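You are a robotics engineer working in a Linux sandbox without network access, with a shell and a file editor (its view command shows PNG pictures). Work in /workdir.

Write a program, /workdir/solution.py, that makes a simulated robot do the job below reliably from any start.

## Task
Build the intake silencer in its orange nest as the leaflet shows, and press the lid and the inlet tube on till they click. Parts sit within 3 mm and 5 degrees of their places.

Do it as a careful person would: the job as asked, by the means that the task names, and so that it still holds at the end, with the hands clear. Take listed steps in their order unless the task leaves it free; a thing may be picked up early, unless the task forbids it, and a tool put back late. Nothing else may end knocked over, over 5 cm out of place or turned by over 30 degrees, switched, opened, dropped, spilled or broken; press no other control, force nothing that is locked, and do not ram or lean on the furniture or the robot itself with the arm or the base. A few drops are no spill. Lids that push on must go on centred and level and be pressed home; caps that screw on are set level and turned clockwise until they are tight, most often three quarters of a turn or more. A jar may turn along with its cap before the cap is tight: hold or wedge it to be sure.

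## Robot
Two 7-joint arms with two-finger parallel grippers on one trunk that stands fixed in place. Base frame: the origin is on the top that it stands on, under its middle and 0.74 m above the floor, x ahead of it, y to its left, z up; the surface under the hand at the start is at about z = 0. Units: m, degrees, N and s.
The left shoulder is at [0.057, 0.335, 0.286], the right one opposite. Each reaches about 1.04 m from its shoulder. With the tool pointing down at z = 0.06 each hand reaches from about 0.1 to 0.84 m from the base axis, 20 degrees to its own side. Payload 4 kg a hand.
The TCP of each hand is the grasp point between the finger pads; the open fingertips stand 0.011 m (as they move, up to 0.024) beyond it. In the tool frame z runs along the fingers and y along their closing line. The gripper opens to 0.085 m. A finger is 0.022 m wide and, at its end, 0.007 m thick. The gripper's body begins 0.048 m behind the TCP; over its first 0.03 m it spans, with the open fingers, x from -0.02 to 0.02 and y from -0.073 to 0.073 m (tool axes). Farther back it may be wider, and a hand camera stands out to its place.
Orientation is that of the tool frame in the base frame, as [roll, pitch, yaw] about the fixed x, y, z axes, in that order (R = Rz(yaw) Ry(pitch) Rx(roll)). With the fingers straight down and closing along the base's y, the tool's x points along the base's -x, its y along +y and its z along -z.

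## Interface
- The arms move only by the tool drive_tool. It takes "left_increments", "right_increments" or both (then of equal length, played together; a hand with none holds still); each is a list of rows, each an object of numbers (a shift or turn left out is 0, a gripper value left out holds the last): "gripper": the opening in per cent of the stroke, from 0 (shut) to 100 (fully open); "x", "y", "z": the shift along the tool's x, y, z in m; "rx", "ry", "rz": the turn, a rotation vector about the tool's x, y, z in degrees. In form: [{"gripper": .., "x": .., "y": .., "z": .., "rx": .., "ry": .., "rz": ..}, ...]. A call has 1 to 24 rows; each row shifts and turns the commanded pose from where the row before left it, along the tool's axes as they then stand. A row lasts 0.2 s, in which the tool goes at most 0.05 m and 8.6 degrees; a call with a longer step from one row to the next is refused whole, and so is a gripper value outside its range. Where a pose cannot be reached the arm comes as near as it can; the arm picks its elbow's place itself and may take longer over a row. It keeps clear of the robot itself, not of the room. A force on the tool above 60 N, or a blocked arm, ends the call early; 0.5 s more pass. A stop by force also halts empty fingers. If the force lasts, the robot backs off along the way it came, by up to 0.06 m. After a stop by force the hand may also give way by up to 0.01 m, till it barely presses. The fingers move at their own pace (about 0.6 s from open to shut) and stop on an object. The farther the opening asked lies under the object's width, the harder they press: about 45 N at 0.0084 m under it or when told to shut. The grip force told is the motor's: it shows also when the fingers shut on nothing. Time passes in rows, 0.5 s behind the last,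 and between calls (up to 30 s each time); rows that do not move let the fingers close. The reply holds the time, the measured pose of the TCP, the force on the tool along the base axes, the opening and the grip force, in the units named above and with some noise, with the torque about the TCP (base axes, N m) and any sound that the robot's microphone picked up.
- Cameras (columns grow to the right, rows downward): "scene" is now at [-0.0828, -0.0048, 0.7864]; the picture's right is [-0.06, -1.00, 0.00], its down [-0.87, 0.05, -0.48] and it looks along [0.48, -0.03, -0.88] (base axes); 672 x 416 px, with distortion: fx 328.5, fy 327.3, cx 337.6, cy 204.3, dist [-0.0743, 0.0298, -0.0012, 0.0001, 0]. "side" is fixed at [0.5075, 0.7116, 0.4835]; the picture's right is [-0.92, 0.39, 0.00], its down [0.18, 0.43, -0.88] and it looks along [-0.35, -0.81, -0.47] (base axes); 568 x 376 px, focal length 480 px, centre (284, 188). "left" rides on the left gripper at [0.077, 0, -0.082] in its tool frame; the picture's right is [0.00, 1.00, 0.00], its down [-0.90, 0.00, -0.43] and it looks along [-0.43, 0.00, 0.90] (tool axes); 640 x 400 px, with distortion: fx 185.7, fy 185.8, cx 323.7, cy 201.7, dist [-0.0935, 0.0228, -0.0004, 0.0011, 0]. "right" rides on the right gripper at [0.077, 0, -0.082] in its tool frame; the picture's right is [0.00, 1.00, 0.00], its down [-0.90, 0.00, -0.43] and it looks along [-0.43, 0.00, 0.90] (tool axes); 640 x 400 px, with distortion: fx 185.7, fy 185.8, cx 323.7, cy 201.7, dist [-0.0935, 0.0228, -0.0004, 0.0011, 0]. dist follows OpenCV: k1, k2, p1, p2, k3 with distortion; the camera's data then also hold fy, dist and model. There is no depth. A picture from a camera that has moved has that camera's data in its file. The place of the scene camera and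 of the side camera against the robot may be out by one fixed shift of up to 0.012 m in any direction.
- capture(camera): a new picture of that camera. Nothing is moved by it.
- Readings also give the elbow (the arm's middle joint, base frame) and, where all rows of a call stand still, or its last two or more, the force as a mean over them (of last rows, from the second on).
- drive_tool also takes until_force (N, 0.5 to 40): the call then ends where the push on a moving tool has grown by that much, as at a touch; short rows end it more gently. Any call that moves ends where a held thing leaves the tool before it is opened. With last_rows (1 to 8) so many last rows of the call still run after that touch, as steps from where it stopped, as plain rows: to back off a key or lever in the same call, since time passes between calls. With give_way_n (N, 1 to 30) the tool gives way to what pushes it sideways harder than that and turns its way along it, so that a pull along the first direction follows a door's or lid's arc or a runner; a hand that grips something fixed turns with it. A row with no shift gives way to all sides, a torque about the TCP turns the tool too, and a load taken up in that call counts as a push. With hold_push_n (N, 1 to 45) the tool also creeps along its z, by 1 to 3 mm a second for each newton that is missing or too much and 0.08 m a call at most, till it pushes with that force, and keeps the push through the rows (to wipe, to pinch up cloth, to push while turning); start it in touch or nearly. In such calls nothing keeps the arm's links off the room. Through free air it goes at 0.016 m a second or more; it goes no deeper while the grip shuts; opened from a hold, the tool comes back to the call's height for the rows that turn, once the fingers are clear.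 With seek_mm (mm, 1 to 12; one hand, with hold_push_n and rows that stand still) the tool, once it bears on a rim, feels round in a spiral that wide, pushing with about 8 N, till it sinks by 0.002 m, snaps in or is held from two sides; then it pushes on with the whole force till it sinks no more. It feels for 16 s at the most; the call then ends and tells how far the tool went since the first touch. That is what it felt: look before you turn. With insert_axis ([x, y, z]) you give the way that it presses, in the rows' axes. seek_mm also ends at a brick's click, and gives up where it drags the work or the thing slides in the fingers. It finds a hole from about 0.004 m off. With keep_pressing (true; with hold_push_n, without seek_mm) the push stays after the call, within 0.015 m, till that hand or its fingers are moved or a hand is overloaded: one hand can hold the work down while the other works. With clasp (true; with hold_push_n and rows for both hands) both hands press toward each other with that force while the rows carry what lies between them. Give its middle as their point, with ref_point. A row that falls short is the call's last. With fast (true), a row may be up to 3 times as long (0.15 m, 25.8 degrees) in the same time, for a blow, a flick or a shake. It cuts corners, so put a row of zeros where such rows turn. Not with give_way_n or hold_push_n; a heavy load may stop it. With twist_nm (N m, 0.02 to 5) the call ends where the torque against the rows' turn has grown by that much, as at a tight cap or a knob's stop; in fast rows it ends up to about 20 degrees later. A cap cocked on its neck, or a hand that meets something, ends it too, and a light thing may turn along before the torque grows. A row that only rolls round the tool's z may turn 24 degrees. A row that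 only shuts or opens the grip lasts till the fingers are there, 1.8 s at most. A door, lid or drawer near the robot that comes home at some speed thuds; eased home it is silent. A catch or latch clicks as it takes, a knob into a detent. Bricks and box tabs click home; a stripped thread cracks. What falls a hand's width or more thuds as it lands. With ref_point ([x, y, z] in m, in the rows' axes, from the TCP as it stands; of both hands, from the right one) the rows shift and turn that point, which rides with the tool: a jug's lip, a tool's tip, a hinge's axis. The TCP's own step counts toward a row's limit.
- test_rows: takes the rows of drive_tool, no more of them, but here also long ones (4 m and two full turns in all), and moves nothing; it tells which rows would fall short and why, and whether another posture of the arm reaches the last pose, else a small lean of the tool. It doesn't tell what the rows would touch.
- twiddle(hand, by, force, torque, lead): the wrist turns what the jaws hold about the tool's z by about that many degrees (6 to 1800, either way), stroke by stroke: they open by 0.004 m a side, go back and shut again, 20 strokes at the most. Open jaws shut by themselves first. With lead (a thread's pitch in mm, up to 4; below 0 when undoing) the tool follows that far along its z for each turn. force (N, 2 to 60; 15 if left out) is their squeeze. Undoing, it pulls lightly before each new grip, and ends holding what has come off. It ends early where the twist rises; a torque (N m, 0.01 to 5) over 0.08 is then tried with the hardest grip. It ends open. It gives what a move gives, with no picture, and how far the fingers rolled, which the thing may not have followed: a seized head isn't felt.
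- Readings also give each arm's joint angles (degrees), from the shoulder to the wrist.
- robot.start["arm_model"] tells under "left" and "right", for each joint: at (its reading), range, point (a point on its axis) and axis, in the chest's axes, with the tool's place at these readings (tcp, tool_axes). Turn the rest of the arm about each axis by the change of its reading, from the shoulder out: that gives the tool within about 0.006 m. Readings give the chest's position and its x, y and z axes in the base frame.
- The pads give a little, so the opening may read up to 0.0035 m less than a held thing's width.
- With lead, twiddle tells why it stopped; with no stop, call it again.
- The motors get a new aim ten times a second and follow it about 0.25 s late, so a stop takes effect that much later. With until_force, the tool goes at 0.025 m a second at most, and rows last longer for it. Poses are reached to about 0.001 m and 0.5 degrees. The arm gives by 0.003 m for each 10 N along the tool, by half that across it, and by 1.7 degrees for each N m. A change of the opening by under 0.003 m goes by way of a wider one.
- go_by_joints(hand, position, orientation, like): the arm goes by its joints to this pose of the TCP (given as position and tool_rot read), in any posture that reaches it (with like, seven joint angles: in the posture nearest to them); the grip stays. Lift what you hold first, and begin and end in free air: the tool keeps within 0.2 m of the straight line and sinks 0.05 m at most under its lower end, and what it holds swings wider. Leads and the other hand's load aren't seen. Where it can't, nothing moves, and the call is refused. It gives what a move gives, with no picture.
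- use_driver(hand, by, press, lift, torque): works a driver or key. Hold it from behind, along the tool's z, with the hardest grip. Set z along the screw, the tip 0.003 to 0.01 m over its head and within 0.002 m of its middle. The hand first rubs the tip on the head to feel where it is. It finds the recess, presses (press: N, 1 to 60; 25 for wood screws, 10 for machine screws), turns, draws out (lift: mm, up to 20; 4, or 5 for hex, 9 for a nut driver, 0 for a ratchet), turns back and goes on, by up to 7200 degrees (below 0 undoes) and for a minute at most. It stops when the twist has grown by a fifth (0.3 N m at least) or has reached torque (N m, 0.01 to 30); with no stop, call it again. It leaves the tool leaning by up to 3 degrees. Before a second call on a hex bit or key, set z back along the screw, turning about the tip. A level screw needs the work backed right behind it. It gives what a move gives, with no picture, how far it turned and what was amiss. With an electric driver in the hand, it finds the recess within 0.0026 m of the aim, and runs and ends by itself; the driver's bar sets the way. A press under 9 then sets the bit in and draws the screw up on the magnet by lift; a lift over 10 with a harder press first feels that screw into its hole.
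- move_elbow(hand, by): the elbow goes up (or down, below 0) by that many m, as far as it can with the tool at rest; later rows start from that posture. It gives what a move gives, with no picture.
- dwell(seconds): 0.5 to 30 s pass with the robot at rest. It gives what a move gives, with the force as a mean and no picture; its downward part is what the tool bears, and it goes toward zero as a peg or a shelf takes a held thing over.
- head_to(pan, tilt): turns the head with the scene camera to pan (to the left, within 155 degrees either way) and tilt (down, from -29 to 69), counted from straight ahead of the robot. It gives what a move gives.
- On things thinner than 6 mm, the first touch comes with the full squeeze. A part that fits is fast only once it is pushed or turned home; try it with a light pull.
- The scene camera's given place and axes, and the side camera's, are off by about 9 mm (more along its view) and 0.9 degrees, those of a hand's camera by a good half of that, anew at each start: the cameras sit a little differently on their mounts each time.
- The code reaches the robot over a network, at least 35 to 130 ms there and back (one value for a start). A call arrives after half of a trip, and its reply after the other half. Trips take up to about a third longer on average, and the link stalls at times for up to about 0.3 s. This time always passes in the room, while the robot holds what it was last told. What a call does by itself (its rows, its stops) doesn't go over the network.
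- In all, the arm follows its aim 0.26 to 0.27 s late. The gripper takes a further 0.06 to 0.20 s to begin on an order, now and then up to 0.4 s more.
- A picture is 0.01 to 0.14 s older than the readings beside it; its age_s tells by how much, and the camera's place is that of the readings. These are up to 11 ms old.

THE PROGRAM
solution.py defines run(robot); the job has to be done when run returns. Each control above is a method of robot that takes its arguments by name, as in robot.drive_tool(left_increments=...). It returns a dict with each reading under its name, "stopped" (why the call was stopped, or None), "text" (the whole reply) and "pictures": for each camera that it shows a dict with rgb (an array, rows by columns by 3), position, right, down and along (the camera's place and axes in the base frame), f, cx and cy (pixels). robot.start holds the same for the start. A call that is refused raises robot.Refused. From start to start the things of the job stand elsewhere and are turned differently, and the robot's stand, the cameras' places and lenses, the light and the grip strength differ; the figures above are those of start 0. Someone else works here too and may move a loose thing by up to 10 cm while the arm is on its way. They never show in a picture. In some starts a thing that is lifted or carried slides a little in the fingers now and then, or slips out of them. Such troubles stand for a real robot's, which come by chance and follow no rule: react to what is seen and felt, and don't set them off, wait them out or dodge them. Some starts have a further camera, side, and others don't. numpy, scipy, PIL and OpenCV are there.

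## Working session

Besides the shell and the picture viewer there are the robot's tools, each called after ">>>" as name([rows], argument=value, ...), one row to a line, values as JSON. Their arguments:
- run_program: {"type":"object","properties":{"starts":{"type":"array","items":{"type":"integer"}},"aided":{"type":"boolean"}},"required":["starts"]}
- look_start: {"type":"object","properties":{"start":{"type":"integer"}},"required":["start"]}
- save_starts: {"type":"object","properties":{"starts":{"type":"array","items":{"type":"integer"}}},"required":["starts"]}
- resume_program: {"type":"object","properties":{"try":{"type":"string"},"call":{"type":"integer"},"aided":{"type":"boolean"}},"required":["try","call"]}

Start 0 reads:
time: 0.0
left_position: [0.4748, 0.2641, 0.3266]
left_tool_rot: [179.9, 0.0, -180.0]
left_force: [0.2, -0.9, 0.7]
left_ft_torque: [0.03, 0.01, -0.03]
left_finger_gap: 0.0852
left_grasp_force: 0.0
left_joint angles: [-29.2, 24.6, -58.1, 83.6, 20.9, 83.3, 151.0]
left_elbow: [0.2047, 0.4192, 0.6729]
right_position: [0.4303, -0.1618, 0.3177]
right_tool_rot: [-180.0, 0.0, -180.0]
right_force: [1.1, 0.3, -0.6]
right_ft_torque: [0.04, 0.03, 0.0]
right_finger_gap: 0.0851
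right_grasp_force: 0.0
right_joint angles: [-7.5, 18.7, -43.8, 87.6, 13.0, 79.0, 142.7]
right_elbow: [0.1901, -0.3547, 0.685]
chest position: [-0.0001, 0.0001, 0.2858]
chest axes: [[1.0, 0.0, 0.0], [0.0, 1.0, 0.0], [0.0, 0.0, 1.0]]
head pan, tilt: [-3.5, 61.1]
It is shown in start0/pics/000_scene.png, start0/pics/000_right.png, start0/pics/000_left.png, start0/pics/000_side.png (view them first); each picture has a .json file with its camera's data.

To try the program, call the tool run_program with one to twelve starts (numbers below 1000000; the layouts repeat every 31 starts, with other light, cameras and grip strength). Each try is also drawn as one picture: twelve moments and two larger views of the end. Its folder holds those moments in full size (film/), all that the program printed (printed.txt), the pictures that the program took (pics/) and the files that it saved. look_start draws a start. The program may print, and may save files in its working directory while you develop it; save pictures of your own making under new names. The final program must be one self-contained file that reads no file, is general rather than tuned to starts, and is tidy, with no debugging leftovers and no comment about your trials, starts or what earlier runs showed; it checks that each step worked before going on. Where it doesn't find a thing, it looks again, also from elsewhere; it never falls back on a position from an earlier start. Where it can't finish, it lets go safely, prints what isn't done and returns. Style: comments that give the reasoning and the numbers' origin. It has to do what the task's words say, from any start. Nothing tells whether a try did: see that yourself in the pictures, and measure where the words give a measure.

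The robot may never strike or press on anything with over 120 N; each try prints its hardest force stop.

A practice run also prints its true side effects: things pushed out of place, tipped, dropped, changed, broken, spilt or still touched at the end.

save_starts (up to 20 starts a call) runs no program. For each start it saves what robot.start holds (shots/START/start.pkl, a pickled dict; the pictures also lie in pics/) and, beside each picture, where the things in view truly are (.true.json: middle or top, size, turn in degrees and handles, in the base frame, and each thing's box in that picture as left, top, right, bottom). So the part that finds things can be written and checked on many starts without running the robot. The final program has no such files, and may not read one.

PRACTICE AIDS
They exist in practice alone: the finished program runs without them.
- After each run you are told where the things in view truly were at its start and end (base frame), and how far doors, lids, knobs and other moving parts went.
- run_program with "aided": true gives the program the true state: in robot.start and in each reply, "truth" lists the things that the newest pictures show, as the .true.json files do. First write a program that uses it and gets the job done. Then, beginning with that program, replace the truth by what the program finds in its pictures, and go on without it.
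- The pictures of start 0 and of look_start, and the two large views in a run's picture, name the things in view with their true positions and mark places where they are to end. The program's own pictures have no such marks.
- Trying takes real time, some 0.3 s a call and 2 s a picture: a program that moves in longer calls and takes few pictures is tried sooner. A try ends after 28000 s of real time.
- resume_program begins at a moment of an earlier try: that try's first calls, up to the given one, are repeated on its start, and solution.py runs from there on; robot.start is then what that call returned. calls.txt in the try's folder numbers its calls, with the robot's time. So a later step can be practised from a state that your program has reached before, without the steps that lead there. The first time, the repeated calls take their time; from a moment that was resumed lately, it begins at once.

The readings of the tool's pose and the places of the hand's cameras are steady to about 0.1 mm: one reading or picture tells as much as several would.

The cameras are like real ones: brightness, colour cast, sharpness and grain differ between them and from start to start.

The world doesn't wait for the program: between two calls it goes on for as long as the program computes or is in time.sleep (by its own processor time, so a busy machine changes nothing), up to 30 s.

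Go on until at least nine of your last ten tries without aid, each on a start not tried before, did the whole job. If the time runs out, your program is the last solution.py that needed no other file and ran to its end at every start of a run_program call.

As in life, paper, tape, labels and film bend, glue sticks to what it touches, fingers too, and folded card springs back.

```bash
cd /workdir; ls -laR . | head -50; cat start0/pics/*.json; nproc; free -g; python3 -c "import cv2, scipy, numpy; print(cv2.__version__, scipy.__version__, numpy.__version__)"
```

```text
.:
total 16
drwxr-xr-x  4 agent agent 4096 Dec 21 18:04 .
drwxr-xr-x 22 root  root  4096 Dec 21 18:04 ..
drwxr-xr-x  2 agent agent 4096 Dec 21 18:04 pics
drwxr-xr-x  3 agent agent 4096 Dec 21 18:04 start0

./pics:
total 8
drwxr-xr-x 2 agent agent 4096 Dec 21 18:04 .
drwxr-xr-x 4 agent agent 4096 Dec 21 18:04 ..

./start0:
total 12
drwxr-xr-x 3 agent agent 4096 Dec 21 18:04 .
drwxr-xr-x 4 agent agent 4096 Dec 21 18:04 ..
drwxr-xr-x 2 agent agent 4096 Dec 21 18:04 pics

./start0/pics:
total 1244
drwxr-xr-x 2 agent agent   4096 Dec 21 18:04 .
drwxr-xr-x 3 agent agent   4096 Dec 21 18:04 ..
-rw-r--r-- 1 agent agent    272 Jan  1  1970 000_left.json
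-rw-r--r-- 1 agent agent 297838 Jan  1  1970 000_left.png
-rw-r--r-- 1 agent agent    277 Jan  1  1970 000_right.json
-rw-r--r-- 1 agent agent 303182 Jan  1  1970 000_right.png
-rw-r--r-- 1 agent agent    279 Jan  1  1970 000_scene.json
-rw-r--r-- 1 agent agent 345173 Jan  1  1970 000_scene.png
-rw-r--r-- 1 agent agent    197 Jan  1  1970 000_side.json
-rw-r--r-- 1 agent agent 290953 Jan  1  1970 000_side.png
{"position": [0.3978, 0.2635, 0.4086], "right": [-0.0013, 1.0, 0.0001], "down": [0.902, 0.0011, 0.4317], "along": [0.4317, 0.0005, -0.902], "f": 185.7, "cx": 323.7, "cy": 201.7, "fy": 185.8, "dist": [-0.0935, 0.0228, -0.0004, 0.0011, 0], "model": "radial", "age_s": 0.045}{"position": [0.3532, -0.1614, 0.3988], "right": [-0.0011, 1.0, -0.0007], "down": [0.9017, 0.0013, 0.4322], "along": [0.4322, -0.0002, -0.9017], "f": 185.7, "cx": 323.7, "cy": 201.7, "fy": 185.8, "dist": [-0.0935, 0.0228, -0.0004, 0.0011, 0], "model": "radial", "age_s": 0.022}{"position": [-0.0828, -0.0048, 0.7864], "right": [-0.061, -0.9981, 0.0], "down": [-0.8739, 0.0534, -0.4831], "along": [0.4822, -0.0294, -0.8756], "f": 328.5, "cx": 337.6, "cy": 204.3, "fy": 327.3, "dist": [-0.0743, 0.0298, -0.0012, 0.0001, 0], "model": "radial", "age_s": 0.022}{"position": [0.5075, 0.7116, 0.4835], "right": [-0.9199, 0.3922, 0.0], "down": [0.1842, 0.432, -0.8828], "along": [-0.3463, -0.8121, -0.4697], "f": 480.3, "cx": 284.0, "cy": 188.0, "age_s": 0.057}2
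               total        used        free      shared  buff/cache   available
Mem:               3           0           3           0           0           3
Swap:              0           0           0
4.12.0 1.16.1 2.3.5
```

View /workdir/start0/pics/000_scene.png

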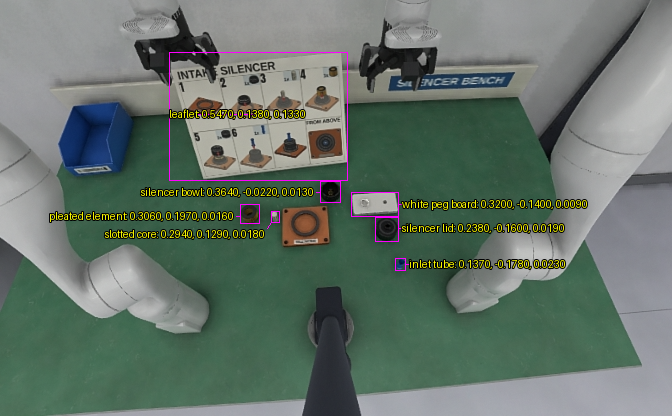

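View /workdir/start0/pics/000_right.png

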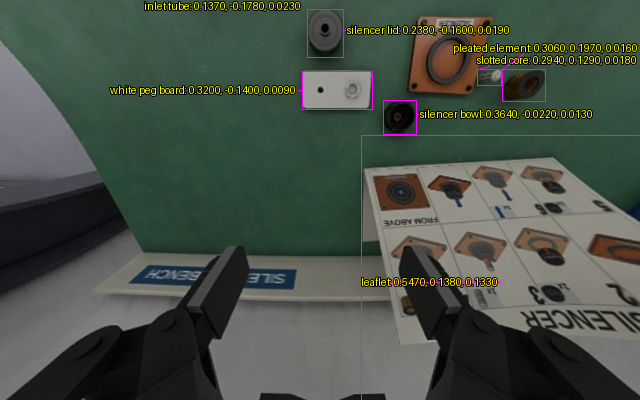

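View /workdir/start0/pics/000_left.png

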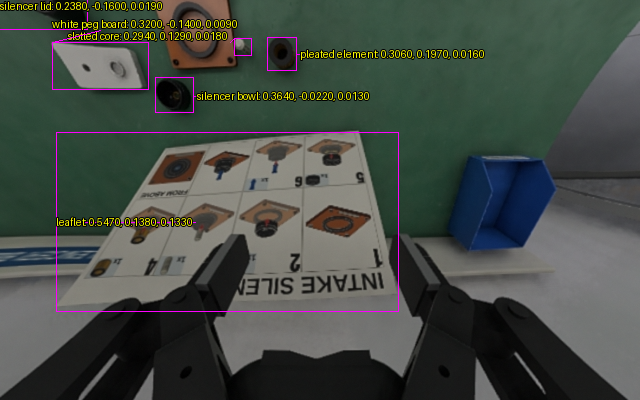

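View /workdir/start0/pics/000_side.png

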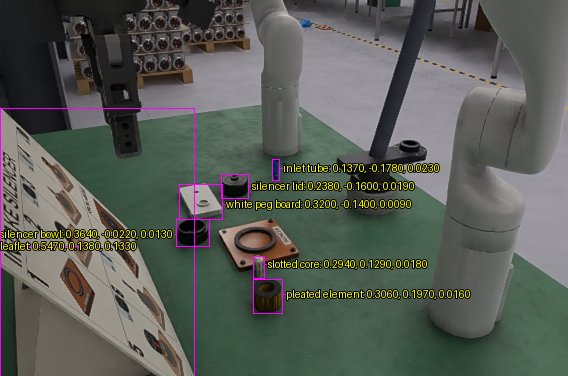

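>>> save_starts(starts=[0,1,2,3,4,5,6,7,8,9,10,11,12,13,14,15,16,17,18,19])

```text
shots/0: start.pkl, pics/000_scene.true.json, pics/000_right.true.json, pics/000_left.true.json, pics/000_side.true.json
shots/1: start.pkl, pics/000_scene.true.json, pics/000_right.true.json, pics/000_left.true.json, pics/000_side.true.json
shots/2: start.pkl, pics/000_scene.true.json, pics/000_right.true.json, pics/000_left.true.json, pics/000_side.true.json
shots/3: start.pkl, pics/000_scene.true.json, pics/000_right.true.json, pics/000_left.true.json, pics/000_side.true.json
shots/4: start.pkl, pics/000_scene.true.json, pics/000_right.true.json, pics/000_left.true.json, pics/000_side.true.json
shots/5: start.pkl, pics/000_scene.true.json, pics/000_right.true.json, pics/000_left.true.json, pics/000_side.true.json
shots/6: start.pkl, pics/000_scene.true.json, pics/000_right.true.json, pics/000_left.true.json, pics/000_side.true.json
shots/7: start.pkl, pics/000_scene.true.json, pics/000_right.true.json, pics/000_left.true.json, pics/000_side.true.json
shots/8: start.pkl, pics/000_scene.true.json, pics/000_right.true.json, pics/000_left.true.json, pics/000_side.true.json
shots/9: start.pkl, pics/000_scene.true.json, pics/000_right.true.json, pics/000_left.true.json, pics/000_side.true.json
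shots/10: start.pkl, pics/000_scene.true.json, pics/000_right.true.json, pics/000_left.true.json, pics/000_side.true.json
shots/11: start.pkl, pics/000_scene.true.json, pics/000_right.true.json, pics/000_left.true.json, pics/000_side.true.json
shots/12: start.pkl, pics/000_scene.true.json, pics/000_right.true.json, pics/000_left.true.json, pics/000_side.true.json
shots/13: start.pkl, pics/000_scene.true.json, pics/000_right.true.json, pics/000_left.true.json, pics/000_side.true.json
shots/14: start.pkl, pics/000_scene.true.json, pics/000_right.true.json, pics/000_left.true.json, pics/000_side.true.json
shots/15: start.pkl, pics/000_scene.true.json, pics/000_right.true.json, pics/000_left.true.json, pics/000_side.true.json
shots/16: start.pkl, pics/000_scene.true.json, pics/000_right.true.json, pics/000_left.true.json, pics/000_side.true.json
shots/17: start.pkl, pics/000_scene.true.json, pics/000_right.true.json, pics/000_left.true.json, pics/000_side.true.json
shots/18: start.pkl, pics/000_scene.true.json, pics/000_right.true.json, pics/000_left.true.json, pics/000_side.true.json
shots/19: start.pkl, pics/000_scene.true.json, pics/000_right.true.json, pics/000_left.true.json, pics/000_side.true.json
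```

```bash
cd /workdir; ls shots/0 shots/0/pics; cat shots/0/pics/000_scene.true.json; echo; python3 -c "
import pickle
d=pickle.load(open('shots/0/start.pkl','rb'))
for k,v in d.items():
    if k=='pictures':
        for c,p in v.items(): print(c,{a:(b if a!='rgb' else b.shape) for a,b in p.items()})
    else: print(k,':',v)
"
```

```text
shots/0:
pics
start.pkl

shots/0/pics:
000_left.json
000_left.png
000_left.true.json
000_right.json
000_right.png
000_right.true.json
000_scene.json
000_scene.png
000_scene.true.json
000_side.json
000_side.png
000_side.true.json
{"time_s": 0.0, "things": [{"name": "silencer bowl", "centre": [0.364, -0.022, 0.013], "size": [0.056, 0.056, 0.025], "yaw": -117.0, "tilt": 0, "foot_top_z": [0.0, 0.025], "box": [320, 181, 340, 202]}, {"name": "slotted core", "centre": [0.294, 0.129, 0.018], "size": [0.016, 0.016, 0.036], "yaw": -9.0, "tilt": 0, "foot_top_z": [0.0, 0.036], "box": [271, 211, 279, 222]}, {"name": "pleated element", "centre": [0.306, 0.197, 0.016], "size": [0.042, 0.042, 0.031], "yaw": 39.0, "tilt": 0, "foot_top_z": [0.0, 0.031], "box": [240, 204, 259, 223]}, {"name": "silencer lid", "centre": [0.238, -0.16, 0.019], "size": [0.056, 0.056, 0.037], "yaw": 31.0, "tilt": 0, "foot_top_z": [0.0, 0.037], "box": [375, 217, 398, 241]}, {"name": "inlet tube", "centre": [0.137, -0.178, 0.023], "size": [0.016, 0.016, 0.046], "yaw": 178.0, "tilt": 0, "foot_top_z": [0.0, 0.046], "box": [395, 258, 405, 270]}, {"name": "leaflet", "centre": [0.547, 0.138, 0.133], "size": [0.42, 0.193, 0.265], "yaw": -86.0, "tilt": 0, "foot_top_z": [0.0, 0.265], "box": [169, 52, 347, 180]}, {"name": "white peg board", "centre": [0.32, -0.14, 0.009], "size": [0.12, 0.06, 0.017], "yaw": -90.0, "tilt": 0, "foot_top_z": [0.0, 0.017], "box": [351, 192, 398, 216]}]}
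stopped : None
text : time: 0.0
left_position: [0.4748, 0.2641, 0.3266]
left_tool_rot: [179.9, 0.0, -180.0]
left_force: [0.2, -0.9, 0.7]
left_ft_torque: [0.03, 0.01, -0.03]
left_finger_gap: 0.0852
left_grasp_force: 0.0
left_joint angles: [-29.2, 24.6, -58.1, 83.6, 20.9, 83.3, 151.0]
left_elbow: [0.2047, 0.4192, 0.6729]
right_position: [0.4303, -0.1618, 0.3177]
right_tool_rot: [-180.0, 0.0, -180.0]
right_force: [1.1, 0.3, -0.6]
right_ft_torque: [0.04, 0.03, 0.0]
right_finger_gap: 0.0851
right_grasp_force: 0.0
right_joint angles: [-7.5, 18.7, -43.8, 87.6, 13.0, 79.0, 142.7]
right_elbow: [0.1901, -0.3547, 0.685]
chest position: [-0.0001, 0.0001, 0.2858]
chest axes: [[1.0, 0.0, 0.0], [0.0, 1.0, 0.0], [0.0, 0.0, 1.0]]
head pan, tilt: [-3.5, 61.1]
time : 0.0
left_position : [0.4748, 0.2641, 0.3266]
left_tool_rot : [179.9, 0.0, -180.0]
left_force : [0.2, -0.9, 0.7]
left_ft_torque : [0.03, 0.01, -0.03]
left_finger_gap : 0.0852
left_grasp_force : 0.0
left_joint angles : [-29.2, 24.6, -58.1, 83.6, 20.9, 83.3, 151.0]
left_elbow : [0.2047, 0.4192, 0.6729]
right_position : [0.4303, -0.1618, 0.3177]
right_tool_rot : [-180.0, 0.0, -180.0]
right_force : [1.1, 0.3, -0.6]
right_ft_torque : [0.04, 0.03, 0.0]
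right_finger_gap : 0.0851
right_grasp_force : 0.0
right_joint angles : [-7.5, 18.7, -43.8, 87.6, 13.0, 79.0, 142.7]
right_elbow : [0.1901, -0.3547, 0.685]
chest position : [-0.0001, 0.0001, 0.2858]
chest axes : [[1.0, 0.0, 0.0], [0.0, 1.0, 0.0], [0.0, 0.0, 1.0]]
head pan, tilt : [-3.5, 61.1]
scene {'position': array([-0.0828, -0.0048,  0.7864]), 'right': array([-0.061 , -0.9981,  0.    ]), 'down': array([-0.8739,  0.0534, -0.4831]), 'along': array([ 0.4822, -0.0294, -0.8756]), 'f': 328.5, 'cx': 337.6, 'cy': 204.3, 'fy': 327.3, 'dist': array([-0.0743,  0.0298, -0.0012,  0.0001,  0.    ]), 'model': 'radial', 'age_s': 0.022, 'rgb': (416, 672, 3)}
right {'position': array([ 0.3532, -0.1614,  0.3988]), 'right': array([-1.1e-03,  1.0e+00, -7.0e-04]), 'down': array([0.9017, 0.0013, 0.4322]), 'along': array([ 4.322e-01, -2.000e-04, -9.017e-01]), 'f': 185.7, 'cx': 323.7, 'cy': 201.7, 'fy': 185.8, 'dist': array([-0.0935,  0.0228, -0.0004,  0.0011,  0.    ]), 'model': 'radial', 'age_s': 0.022, 'rgb': (400, 640, 3)}
left {'position': array([0.3978, 0.2635, 0.4086]), 'right': array([-1.3e-03,  1.0e+00,  1.0e-04]), 'down': array([0.902 , 0.0011, 0.4317]), 'along': array([ 4.317e-01,  5.000e-04, -9.020e-01]), 'f': 185.7, 'cx': 323.7, 'cy': 201.7, 'fy': 185.8, 'dist': array([-0.0935,  0.0228, -0.0004,  0.0011,  0.    ]), 'model': 'radial', 'age_s': 0.045, 'rgb': (400, 640, 3)}
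side {'position': array([0.5075, 0.7116, 0.4835]), 'right': array([-0.9199,  0.3922,  0.    ]), 'down': array([ 0.1842,  0.432 , -0.8828]), 'along': array([-0.3463, -0.8121, -0.4697]), 'f': 480.3, 'cx': 284.0, 'cy': 188.0, 'age_s': 0.057, 'rgb': (376, 568, 3)}
arm_model : {'left': {'at': [-29.23, 24.61, -58.12, 83.59, 20.93, 83.31, 151.03], 'range': [[-175.0, 175.0], [-126.0, 126.0], [-175.0, 175.0], [2.0, 145.0], [-175.0, 175.0], [-117.0, 117.0], [-175.0, 175.0]], 'point': [[0.06, 0.33, -0.1283], [0.0574, 0.3347, 0.0], [0.1307, 0.383, 0.1913], [0.2045, 0.4205, 0.3848], [0.383, 0.3149, 0.3627], [0.475, 0.2639, 0.3503], [0.4749, 0.2639, 0.1829]], 'axis': [[0.0, 0.0, -1.0], [-0.4883, 0.8727, 0.0], [0.3634, 0.2033, 0.9092], [0.4158, 0.8379, -0.3536], [0.8691, -0.4807, -0.117], [0.4841, 0.875, 0.0012], [0.0001, 0.0013, -1.0]], 'slides': [False, False, False, False, False, False, False], 'tcp': [0.4749, 0.2641, 0.0408], 'tool_axes': [[-1.0, -0.0002, -0.0001], [-0.0002, 1.0, 0.0013], [0.0001, 0.0013, -1.0]]}, 'right': {'at': [-7.53, 18.67, -43.81, 87.57, 13.05, 78.99, 142.73], 'range': [[-175.0, 175.0], [-126.0, 126.0], [-175.0, 175.0], [2.0, 145.0], [-175.0, 175.0], [-117.0, 117.0], [-175.0, 175.0]], 'point': [[0.06, -0.33, -0.1283], [0.0593, -0.3353, 0.0], [0.1252, -0.3505, 0.1993], [0.1885, -0.3542, 0.4001], [0.3477, -0.2252, 0.3618], [0.4304, -0.1621, 0.3416], [0.4304, -0.1619, 0.1741]], 'axis': [[0.0, 0.0, 1.0], [0.1311, 0.9914, 0.0], [-0.3174, 0.042, -0.9474], [-0.5557, 0.8013, 0.2216], [-0.7812, -0.5944, 0.1905], [-0.6055, 0.7958, 0.0], [-0.0004, -0.0002, 1.0]], 'slides': [False, False, False, False, False, False, False], 'tcp': [0.4304, -0.1619, 0.0321], 'tool_axes': [[-1.0, 0.0, -0.0004], [0.0, 1.0, 0.0003], [0.0004, 0.0002, -1.0]]}}
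```

>>> save_starts(starts=[20,21,22,23,24,25,26,27,28,29,30])

```text
shots/20: start.pkl, pics/000_scene.true.json, pics/000_right.true.json, pics/000_left.true.json, pics/000_side.true.json
shots/21: start.pkl, pics/000_scene.true.json, pics/000_right.true.json, pics/000_left.true.json, pics/000_side.true.json
shots/22: start.pkl, pics/000_scene.true.json, pics/000_right.true.json, pics/000_left.true.json, pics/000_side.true.json
shots/23: start.pkl, pics/000_scene.true.json, pics/000_right.true.json, pics/000_left.true.json, pics/000_side.true.json
shots/24: start.pkl, pics/000_scene.true.json, pics/000_right.true.json, pics/000_left.true.json, pics/000_side.true.json
shots/25: start.pkl, pics/000_scene.true.json, pics/000_right.true.json, pics/000_left.true.json, pics/000_side.true.json
shots/26: start.pkl, pics/000_scene.true.json, pics/000_right.true.json, pics/000_left.true.json, pics/000_side.true.json
shots/27: start.pkl, pics/000_scene.true.json, pics/000_right.true.json, pics/000_left.true.json, pics/000_side.true.json
shots/28: start.pkl, pics/000_scene.true.json, pics/000_right.true.json, pics/000_left.true.json, pics/000_side.true.json
shots/29: start.pkl, pics/000_scene.true.json, pics/000_right.true.json, pics/000_left.true.json, pics/000_side.true.json
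shots/30: start.pkl, pics/000_scene.true.json, pics/000_right.true.json, pics/000_left.true.json, pics/000_side.true.json
```

```bash
cd /workdir; python3 -c "
import pickle, json, glob
from PIL import Image
import numpy as np
for s in range(31):
    d=pickle.load(open(f'shots/{s}/start.pkl','rb'))
    th={}
    for f in glob.glob(f'shots/{s}/pics/*.true.json'):
        for t in json.load(open(f))['things']: th[t['name']]=t
    print(s, list(d['pictures']), d['left_position'], d['left_tool_rot'], d['right_position'], d['right_tool_rot'], d['head pan, tilt'], d['chest position'])
    for n,t in th.items(): print('    ',n,t['centre'],t['size'],t['yaw'],t['tilt'])
" | head -150
python3 -c "
import pickle
from PIL import Image
import numpy as np
d=pickle.load(open('/workdir/shots/0/start.pkl','rb'))
im=Image.fromarray(d['pictures']['scene']['rgb']).crop((160,40,420,280)).resize((1300,1200),Image.LANCZOS).save('/tmp/a.png')
"
```

```text
0 ['scene', 'right', 'left', 'side'] [0.4748, 0.2641, 0.3266] [179.9, 0.0, -180.0] [0.4303, -0.1618, 0.3177] [-180.0, 0.0, -180.0] [-3.5, 61.1] [-0.0001, 0.0001, 0.2858]
     silencer bowl [0.364, -0.022, 0.013] [0.056, 0.056, 0.025] -117.0 0
     slotted core [0.294, 0.129, 0.018] [0.016, 0.016, 0.036] -9.0 0
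     pleated element [0.306, 0.197, 0.016] [0.042, 0.042, 0.031] 39.0 0
     silencer lid [0.238, -0.16, 0.019] [0.056, 0.056, 0.037] 31.0 0
     inlet tube [0.137, -0.178, 0.023] [0.016, 0.016, 0.046] 178.0 0
     leaflet [0.547, 0.138, 0.133] [0.42, 0.193, 0.265] -86.0 0
     white peg board [0.32, -0.14, 0.009] [0.12, 0.06, 0.017] -90.0 0
1 ['scene', 'right', 'left', 'side'] [0.4471, 0.1062, 0.2412] [-180.0, 0.0, -180.0] [0.4913, -0.2327, 0.2682] [180.0, 0.1, -180.0] [0.0, 63.7] [0.0002, 0.0, 0.2856]
     silencer bowl [0.425, -0.054, 0.013] [0.056, 0.056, 0.025] 88.0 0
     slotted core [0.359, -0.024, 0.028] [0.016, 0.016, 0.036] 21.0 0
     pleated element [0.365, 0.174, 0.016] [0.042, 0.042, 0.031] 66.0 0
     silencer lid [0.233, -0.211, 0.019] [0.056, 0.056, 0.037] 176.0 0
     inlet tube [0.325, -0.074, 0.023] [0.016, 0.016, 0.046] 152.0 0
     leaflet [0.613, -0.037, 0.133] [0.42, 0.193, 0.265] -98.0 0
     white peg board [0.37, -0.19, 0.009] [0.12, 0.06, 0.017] -90.0 0
2 ['scene', 'right', 'left', 'side'] [0.4924, 0.2297, 0.2501] [-180.0, 0.0, -180.0] [0.4392, -0.136, 0.3192] [-180.0, 0.0, -179.9] [2.0, 51.4] [-0.0001, 0.0001, 0.2858]
     silencer bowl [0.832, 0.107, 0.013] [0.056, 0.056, 0.025] -77.0 0
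     slotted core [0.661, 0.003, 0.018] [0.016, 0.016, 0.036] -25.0 0
     pleated element [0.577, -0.072, 0.016] [0.042, 0.042, 0.031] -74.0 0
     silencer lid [0.718, -0.008, 0.019] [0.056, 0.056, 0.037] 90.0 0
     inlet tube [0.334, 0.092, 0.023] [0.016, 0.016, 0.046] -149.0 0
     leaflet [0.597, -0.274, 0.133] [0.42, 0.193, 0.265] -177.0 0
     white peg board [0.36, -0.02, 0.009] [0.12, 0.06, 0.017] -180.0 0
3 ['scene', 'right', 'left', 'side'] [0.4487, 0.3064, 0.2403] [180.0, 0.0, 180.0] [0.4487, -0.0999, 0.2727] [-180.0, 0.0, 180.0] [-2.8, 62.6] [0.0001, 0.0001, 0.2859]
     silencer bowl [0.351, 0.165, 0.013] [0.056, 0.056, 0.025] -41.0 0
     slotted core [0.184, 0.043, 0.018] [0.016, 0.016, 0.036] 81.0 0
     pleated element [0.094, 0.053, 0.016] [0.042, 0.042, 0.031] 62.0 0
     silencer lid [0.247, 0.144, 0.019] [0.056, 0.056, 0.037] -93.0 0
     inlet tube [0.22, -0.105, 0.023] [0.016, 0.016, 0.046] 142.0 0
     leaflet [0.525, -0.105, 0.133] [0.42, 0.193, 0.265] -92.0 0
     white peg board [0.32, -0.19, 0.009] [0.12, 0.06, 0.017] -90.0 0
     blue elements bin [0.58, 0.62, 0.045] [0.14, 0.2, 0.09] -88.0 0
4 ['scene', 'right', 'left', 'side'] [0.484, 0.2473, 0.2465] [180.0, 0.0, 180.0] [0.4415, -0.1283, 0.3444] [180.0, 0.0, 180.0] [29.8, 59.7] [0.0, -0.0, 0.2857]
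     silencer bowl [0.364, 0.294, 0.013] [0.056, 0.056, 0.025] -178.0 0
     slotted core [0.118, -0.085, 0.018] [0.016, 0.016, 0.036] -40.0 0
     pleated element [0.361, 0.178, 0.016] [0.042, 0.042, 0.031] -75.0 0
     silencer lid [0.415, -0.086, 0.019] [0.056, 0.056, 0.037] -63.0 0
     inlet tube [0.205, -0.094, 0.023] [0.016, 0.016, 0.046] -107.0 0
     leaflet [0.577, 0.067, 0.133] [0.42, 0.193, 0.265] -88.0 0
     white peg board [0.32, -0.14, 0.009] [0.12, 0.06, 0.017] -90.0 0
5 ['scene', 'right', 'left', 'side'] [0.4932, 0.3763, 0.2801] [180.0, 0.1, -180.0] [0.4581, -0.0406, 0.2468] [-180.0, 0.0, 180.0] [6.8, 62.8] [-0.0001, 0.0001, 0.2858]
     silencer bowl [0.219, 0.356, 0.013] [0.056, 0.056, 0.025] -160.0 0
     slotted core [0.458, -0.144, 0.018] [0.016, 0.016, 0.036] -56.0 0
     pleated element [0.329, 0.26, 0.016] [0.042, 0.042, 0.031] 85.0 0
     silencer lid [0.193, -0.041, 0.019] [0.056, 0.056, 0.037] 30.0 0
     inlet tube [0.227, 0.041, 0.023] [0.016, 0.016, 0.046] 10.0 0
     leaflet [0.6, 0.019, 0.133] [0.42, 0.193, 0.265] -85.0 0
     white peg board [0.37, -0.09, 0.009] [0.12, 0.06, 0.017] -90.0 0
6 ['scene', 'right', 'left', 'side'] [0.4538, 0.5283, 0.2599] [-180.0, 0.0, 180.0] [0.3762, 0.006, 0.3416] [179.9, 0.0, -180.0] [18.5, 65.6] [-0.0001, 0.0001, 0.2857]
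     silencer bowl [0.19, 0.173, 0.013] [0.056, 0.056, 0.025] 114.0 0
     slotted core [0.144, 0.018, 0.018] [0.016, 0.016, 0.036] -48.0 0
     pleated element [0.251, 0.301, 0.016] [0.042, 0.042, 0.031] -65.0 0
     silencer lid [0.378, 0.149, 0.019] [0.056, 0.056, 0.037] -163.0 0
     inlet tube [0.127, -0.05, 0.023] [0.016, 0.016, 0.046] -79.0 0
     blue elements bin [0.58, 0.67, 0.045] [0.14, 0.2, 0.09] -88.0 0
     leaflet [0.597, 0.069, 0.133] [0.42, 0.193, 0.265] -88.0 0
     white peg board [0.32, -0.14, 0.009] [0.12, 0.06, 0.017] -90.0 0
7 ['scene', 'right', 'left', 'side'] [0.4209, 0.185, 0.3332] [-180.0, 0.0, -180.0] [0.472, -0.2691, 0.2458] [-180.0, 0.0, 180.0] [9.5, 48.6] [-0.0001, 0.0001, 0.2856]
     silencer bowl [0.589, -0.083, 0.013] [0.056, 0.056, 0.025] -18.0 0
     slotted core [0.728, -0.038, 0.018] [0.016, 0.016, 0.036] -12.0 0
     pleated element [0.807, -0.011, 0.016] [0.042, 0.042, 0.031] 106.0 0
     silencer lid [0.746, -0.108, 0.019] [0.056, 0.056, 0.037] 151.0 0
     inlet tube [0.602, 0.094, 0.023] [0.016, 0.016, 0.046] -56.0 0
     leaflet [0.762, -0.275, 0.133] [0.42, 0.193, 0.265] 175.0 0
     white peg board [0.46, -0.02, 0.009] [0.12, 0.06, 0.017] 180.0 0
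8 ['scene', 'right', 'left', 'side'] [0.4784, 0.2585, 0.2686] [-180.0, 0.0, -180.0] [0.438, -0.1404, 0.3486] [-180.0, 0.0, 180.0] [-19.4, 65.9] [-0.0001, -0.0, 0.2856]
     silencer bowl [0.117, 0.048, 0.013] [0.056, 0.056, 0.025] 118.0 0
     slotted core [0.246, -0.089, 0.028] [0.016, 0.016, 0.036] -35.0 0
     pleated element [0.045, 0.139, 0.016] [0.042, 0.042, 0.031] 21.0 0
     silencer lid [0.226, 0.102, 0.019] [0.056, 0.056, 0.037] 0.0 0
     inlet tube [0.319, -0.074, 0.023] [0.016, 0.016, 0.046] 116.0 0
     leaflet [0.494, -0.124, 0.133] [0.42, 0.193, 0.265] -94.0 0
     white peg board [0.27, -0.24, 0.009] [0.12, 0.06, 0.017] -90.0 0
     blue elements bin [0.53, 0.57, 0.045] [0.14, 0.2, 0.09] -88.0 0
9 ['scene', 'right', 'left', 'side'] [0.5134, 0.36, 0.2739] [180.0, 0.0, 180.0] [0.4518, -0.0841, 0.2712] [180.0, 0.0, -180.0] [-0.1, 61.7] [0.0, 0.0, 0.2858]
     silencer bowl [0.259, 0.201, 0.013] [0.056, 0.056, 0.025] -10.0 0
     slotted core [0.196, 0.145, 0.018] [0.016, 0.016, 0.036] -52.0 0
     pleated element [0.367, 0.195, 0.016] [0.042, 0.042, 0.031] 130.0 0
     silencer lid [0.201, -0.156, 0.019] [0.056, 0.056, 0.037] -103.0 0
     inlet tube [0.492, -0.135, 0.023] [0.016, 0.016, 0.046] 114.0 0
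     leaflet [0.636, -0.036, 0.133] [0.42, 0.193, 0.265] -96.0 0
     white peg board [0.37, -0.14, 0.009] [0.12, 0.06, 0.017] -90.0 0
     blue elements bin [0.63, 0.67, 0.045] [0.14, 0.2, 0.09] -88.0 0
10 ['scene', 'right', 'left', 'side'] [0.5421, -0.0364, 0.2999] [-180.0, 0.0, 180.0] [0.4149, -0.4332, 0.3104] [180.0, 0.0, 180.0] [-3.5, 63.7] [0.0001, 0.0, 0.286]
     silencer bowl [0.42, -0.007, 0.013] [0.056, 0.056, 0.025] -29.0 0
     slotted core [0.162, -0.14, 0.018] [0.016, 0.016, 0.036] -14.0 0
     pleated element [0.204, -0.034, 0.016] [0.042, 0.042, 0.031] -14.0 0
     silencer lid [0.287, -0.234, 0.019] [0.056, 0.056, 0.037] 81.0 0
     inlet tube [0.409, -0.178, 0.023] [0.016, 0.016, 0.046] -11.0 0
     leaflet [0.594, -0.195, 0.133] [0.42, 0.193, 0.265] -96.0 0
     white peg board [0.37, -0.29, 0.009] [0.12, 0.06, 0.017] -90.0 0
11 ['scene', 'right', 'left', 'side'] [0.4404, 0.1327, 0.272] [180.0, 0.0, 180.0] [0.4356, -0.1477, 0.261] [-180.0, 0.0, 180.0] [-16.2, 68.8] [0.0002, -0.0001, 0.2858]
     silencer bowl [0.147, 0.047, 0.013] [0.056, 0.056, 0.025] 59.0 0
     slotted core [0.28, -0.001, 0.028] [0.016, 0.016, 0.036] -104.0 0
     pleated element [0.299, 0.17, 0.016] [0.042, 0.042, 0.031] 86.0 0
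     silencer lid [0.187, -0.222, 0.019] [0.056, 0.056, 0.037] -135.0 0
     inlet tube [0.24, -0.065, 0.023] [0.016, 0.016, 0.046] 110.0 0
     leaflet [0.527, -0.061, 0.133] [0.42, 0.193, 0.265] -75.0 0
     white peg board [0.32, -0.14, 0.009] [0.12, 0.06, 0.017] -90.0 0
12 ['scene', 'right', 'left', 'side'] [0.4274, 0.1692, 0.2841] [-180.0, 0.0, -179.9] [0.5314, -0.3496, 0.2425] [-180.0, 0.0, -179.9] [-8.8, 61.4] [-0.0, -0.0001, 0.2858]
     silencer bowl [0.26, 0.083, 0.013] [0.056, 0.056, 0.025] -59.0 0
     slotted core [0.597, 0.016, 0.018] [0.016, 0.016, 0.036] -37.0 0
     pleated element [0.242, -0.116, 0.016] [0.042, 0.042, 0.031] -70.0 0
     silencer lid [0.556, -0.185, 0.019] [0.056, 0.056, 0.037] -143.0 0
     inlet tube [0.436, -0.047, 0.023] [0.016, 0.016, 0.046] -61.0 0
     leaflet [0.488, 0.295, 0.133] [0.42, 0.193, 0.265] 15.0 0
     white peg board [0.59, 0.07, 0.009] [0.12, 0.06, 0.017] 0.0 0
13 ['scene', 'right', 'left', 'side'] [0.4362, 0.1454, 0.2775] [180.0, 0.0, 180.0] [0.479, -0.2564, 0.2432] [-180.0, 0.0, -180.0] [-26.1, 52.6] [0.0, -0.0, 0.2856]
     silencer bowl [0.262, 0.05, 0.013] [0.056, 0.056, 0.025] -97.0 0
     slotted core [0.342, -0.033, 0.028] [0.016, 0.016, 0.036] -31.0 0
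     pleated element [0.35, -0.12, 0.016] [0.042, 0.042, 0.031] 147.0 0
     silencer lid [0.579, -0.166, 0.019] [0.056, 0.056, 0.037] -178.0 0
     inlet tube [0.494, -0.091, 0.023] [0.016, 0.016, 0.046] -178.0 0
     leaflet [0.51, 0.311, 0.133] [0.42, 0.193, 0.265] 11.0 0
     white peg board [0.59, 0.07, 0.009] [0.12, 0.06, 0.017] 0.0 0
14 ['scene', 'right', 'left', 'side'] [0.3666, 0.084, 0.3329] [-180.0, 0.0, -180.0] [0.475, -0.4091, 0.2493] [179.9, 0.0, 180.0] [-5.7, 65.3] [0.0001, -0.0001, 0.2859]
     silencer bowl [0.191, -0.119, 0.013] [0.056, 0.056, 0.025] 27.0 0
     slotted core [0.276, -0.01, 0.028] [0.016, 0.016, 0.036] -135.0 0
     pleated element [0.28, 0.149, 0.016] [0.042, 0.042, 0.031] -67.0 0
     silencer lid [0.183, -0.231, 0.019] [0.056, 0.056, 0.037] -157.0 0
     inlet tube [0.284, -0.174, 0.023] [0.016, 0.016, 0.046] -45.0 0
     white peg board [0.37, -0.19, 0.009] [0.12, 0.06, 0.017] -90.0 0
     leaflet [0.583, -0.072, 0.133] [0.42, 0.193, 0.265] -83.0 0
15 ['scene', 'right', 'left', 'side'] [0.4168, 0.4683, 0.2877] [-180.0, 0.0, -180.0] [0.3741, 0.038, 0.3159] [180.0, 0.0, -180.0] [19.4, 64.8] [-0.0, -0.0001, 0.286]
     silencer bowl [0.368, 0.307, 0.013] [0.056, 0.056, 0.025] -21.0 0
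     slotted core [0.41, 0.114, 0.018] [0.016, 0.016, 0.036] -29.0 0
     pleated element [0.273, 0.25, 0.016] [0.042, 0.042, 0.031] -90.0 0
     silencer lid [0.191, -0.123, 0.019] [0.056, 0.056, 0.037] 176.0 0
     inlet tube [0.108, 0.156, 0.023] [0.016, 0.016, 0.046] 60.0 0
     white peg board [0.32, -0.09, 0.009] [0.12, 0.06, 0.017] -90.0 0
     leaflet [0.579, 0.186, 0.133] [0.42, 0.193, 0.265] -91.0 0
     blue elements bin [0.58, 0.72, 0.045] [0.14, 0.2, 0.09] -88.0 0
16 ['scene', 'right', 'left', 'side'] [0.4916, 0.4804, 0.3326] [179.8, 0.1, -180.0] [0.3762, 0.0027, 0.3446] [-180.0, 0.0, -180.0] [37.8, 68.8] [0.0002, 0.0001, 0.2857]
     silencer bowl [0.244, 0.231, 0.013] [0.056, 0.056, 0.025] -118.0 0
     slotted core [0.197, 0.119, 0.018] [0.016, 0.016, 0.036] 166.0 0
     pleated element [0.361, 0.17, 0.016] [0.042, 0.042, 0.031] -44.0 0
     silencer lid [0.101, 0.106, 0.019] [0.056, 0.056, 0.037] 145.0 0
     inlet tube [0.332, -0.037, 0.023] [0.016, 0.016, 0.046] 18.0 0
     leaflet [0.572, 0.104, 0.133] [0.42, 0.193, 0.265] -85.0 0
     white peg board [0.32, -0.14, 0.009] [0.12, 0.06, 0.017] -90.0 0
     blue elements bin [0.58, 0.67, 0.045] [0.14, 0.2, 0.09] -88.0 0
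17 ['scene', 'right', 'left', 'side'] [0.4451, 0.4768, 0.2946] [180.0, 0.1, -180.0] [0.3738, 0.0426, 0.2438] [180.0, 0.0, 180.0] [37.7, 68.1] [-0.0, -0.0001, 0.2858]
     silencer bowl [0.135, 0.176, 0.013] [0.056, 0.056, 0.025] -166.0 0
     slotted core [0.365, 0.161, 0.018] [0.016, 0.016, 0.036] 135.0 0
     pleated element [0.336, 0.299, 0.016] [0.042, 0.042, 0.031] -38.0 0
     silencer lid [0.052, -0.094, 0.019] [0.056, 0.056, 0.037] 157.0 0
     inlet tube [0.141, 0.011, 0.023] [0.016, 0.016, 0.046] 82.0 0
     leaflet [0.514, 0.064, 0.133] [0.42, 0.193, 0.265] -96.0 0
     white peg board [0.27, -0.09, 0.009] [0.12, 0.06, 0.017] -90.0 0Exception ignored on flushing sys.stdout:
BrokenPipeError: [Errno 32] Broken pipe
```

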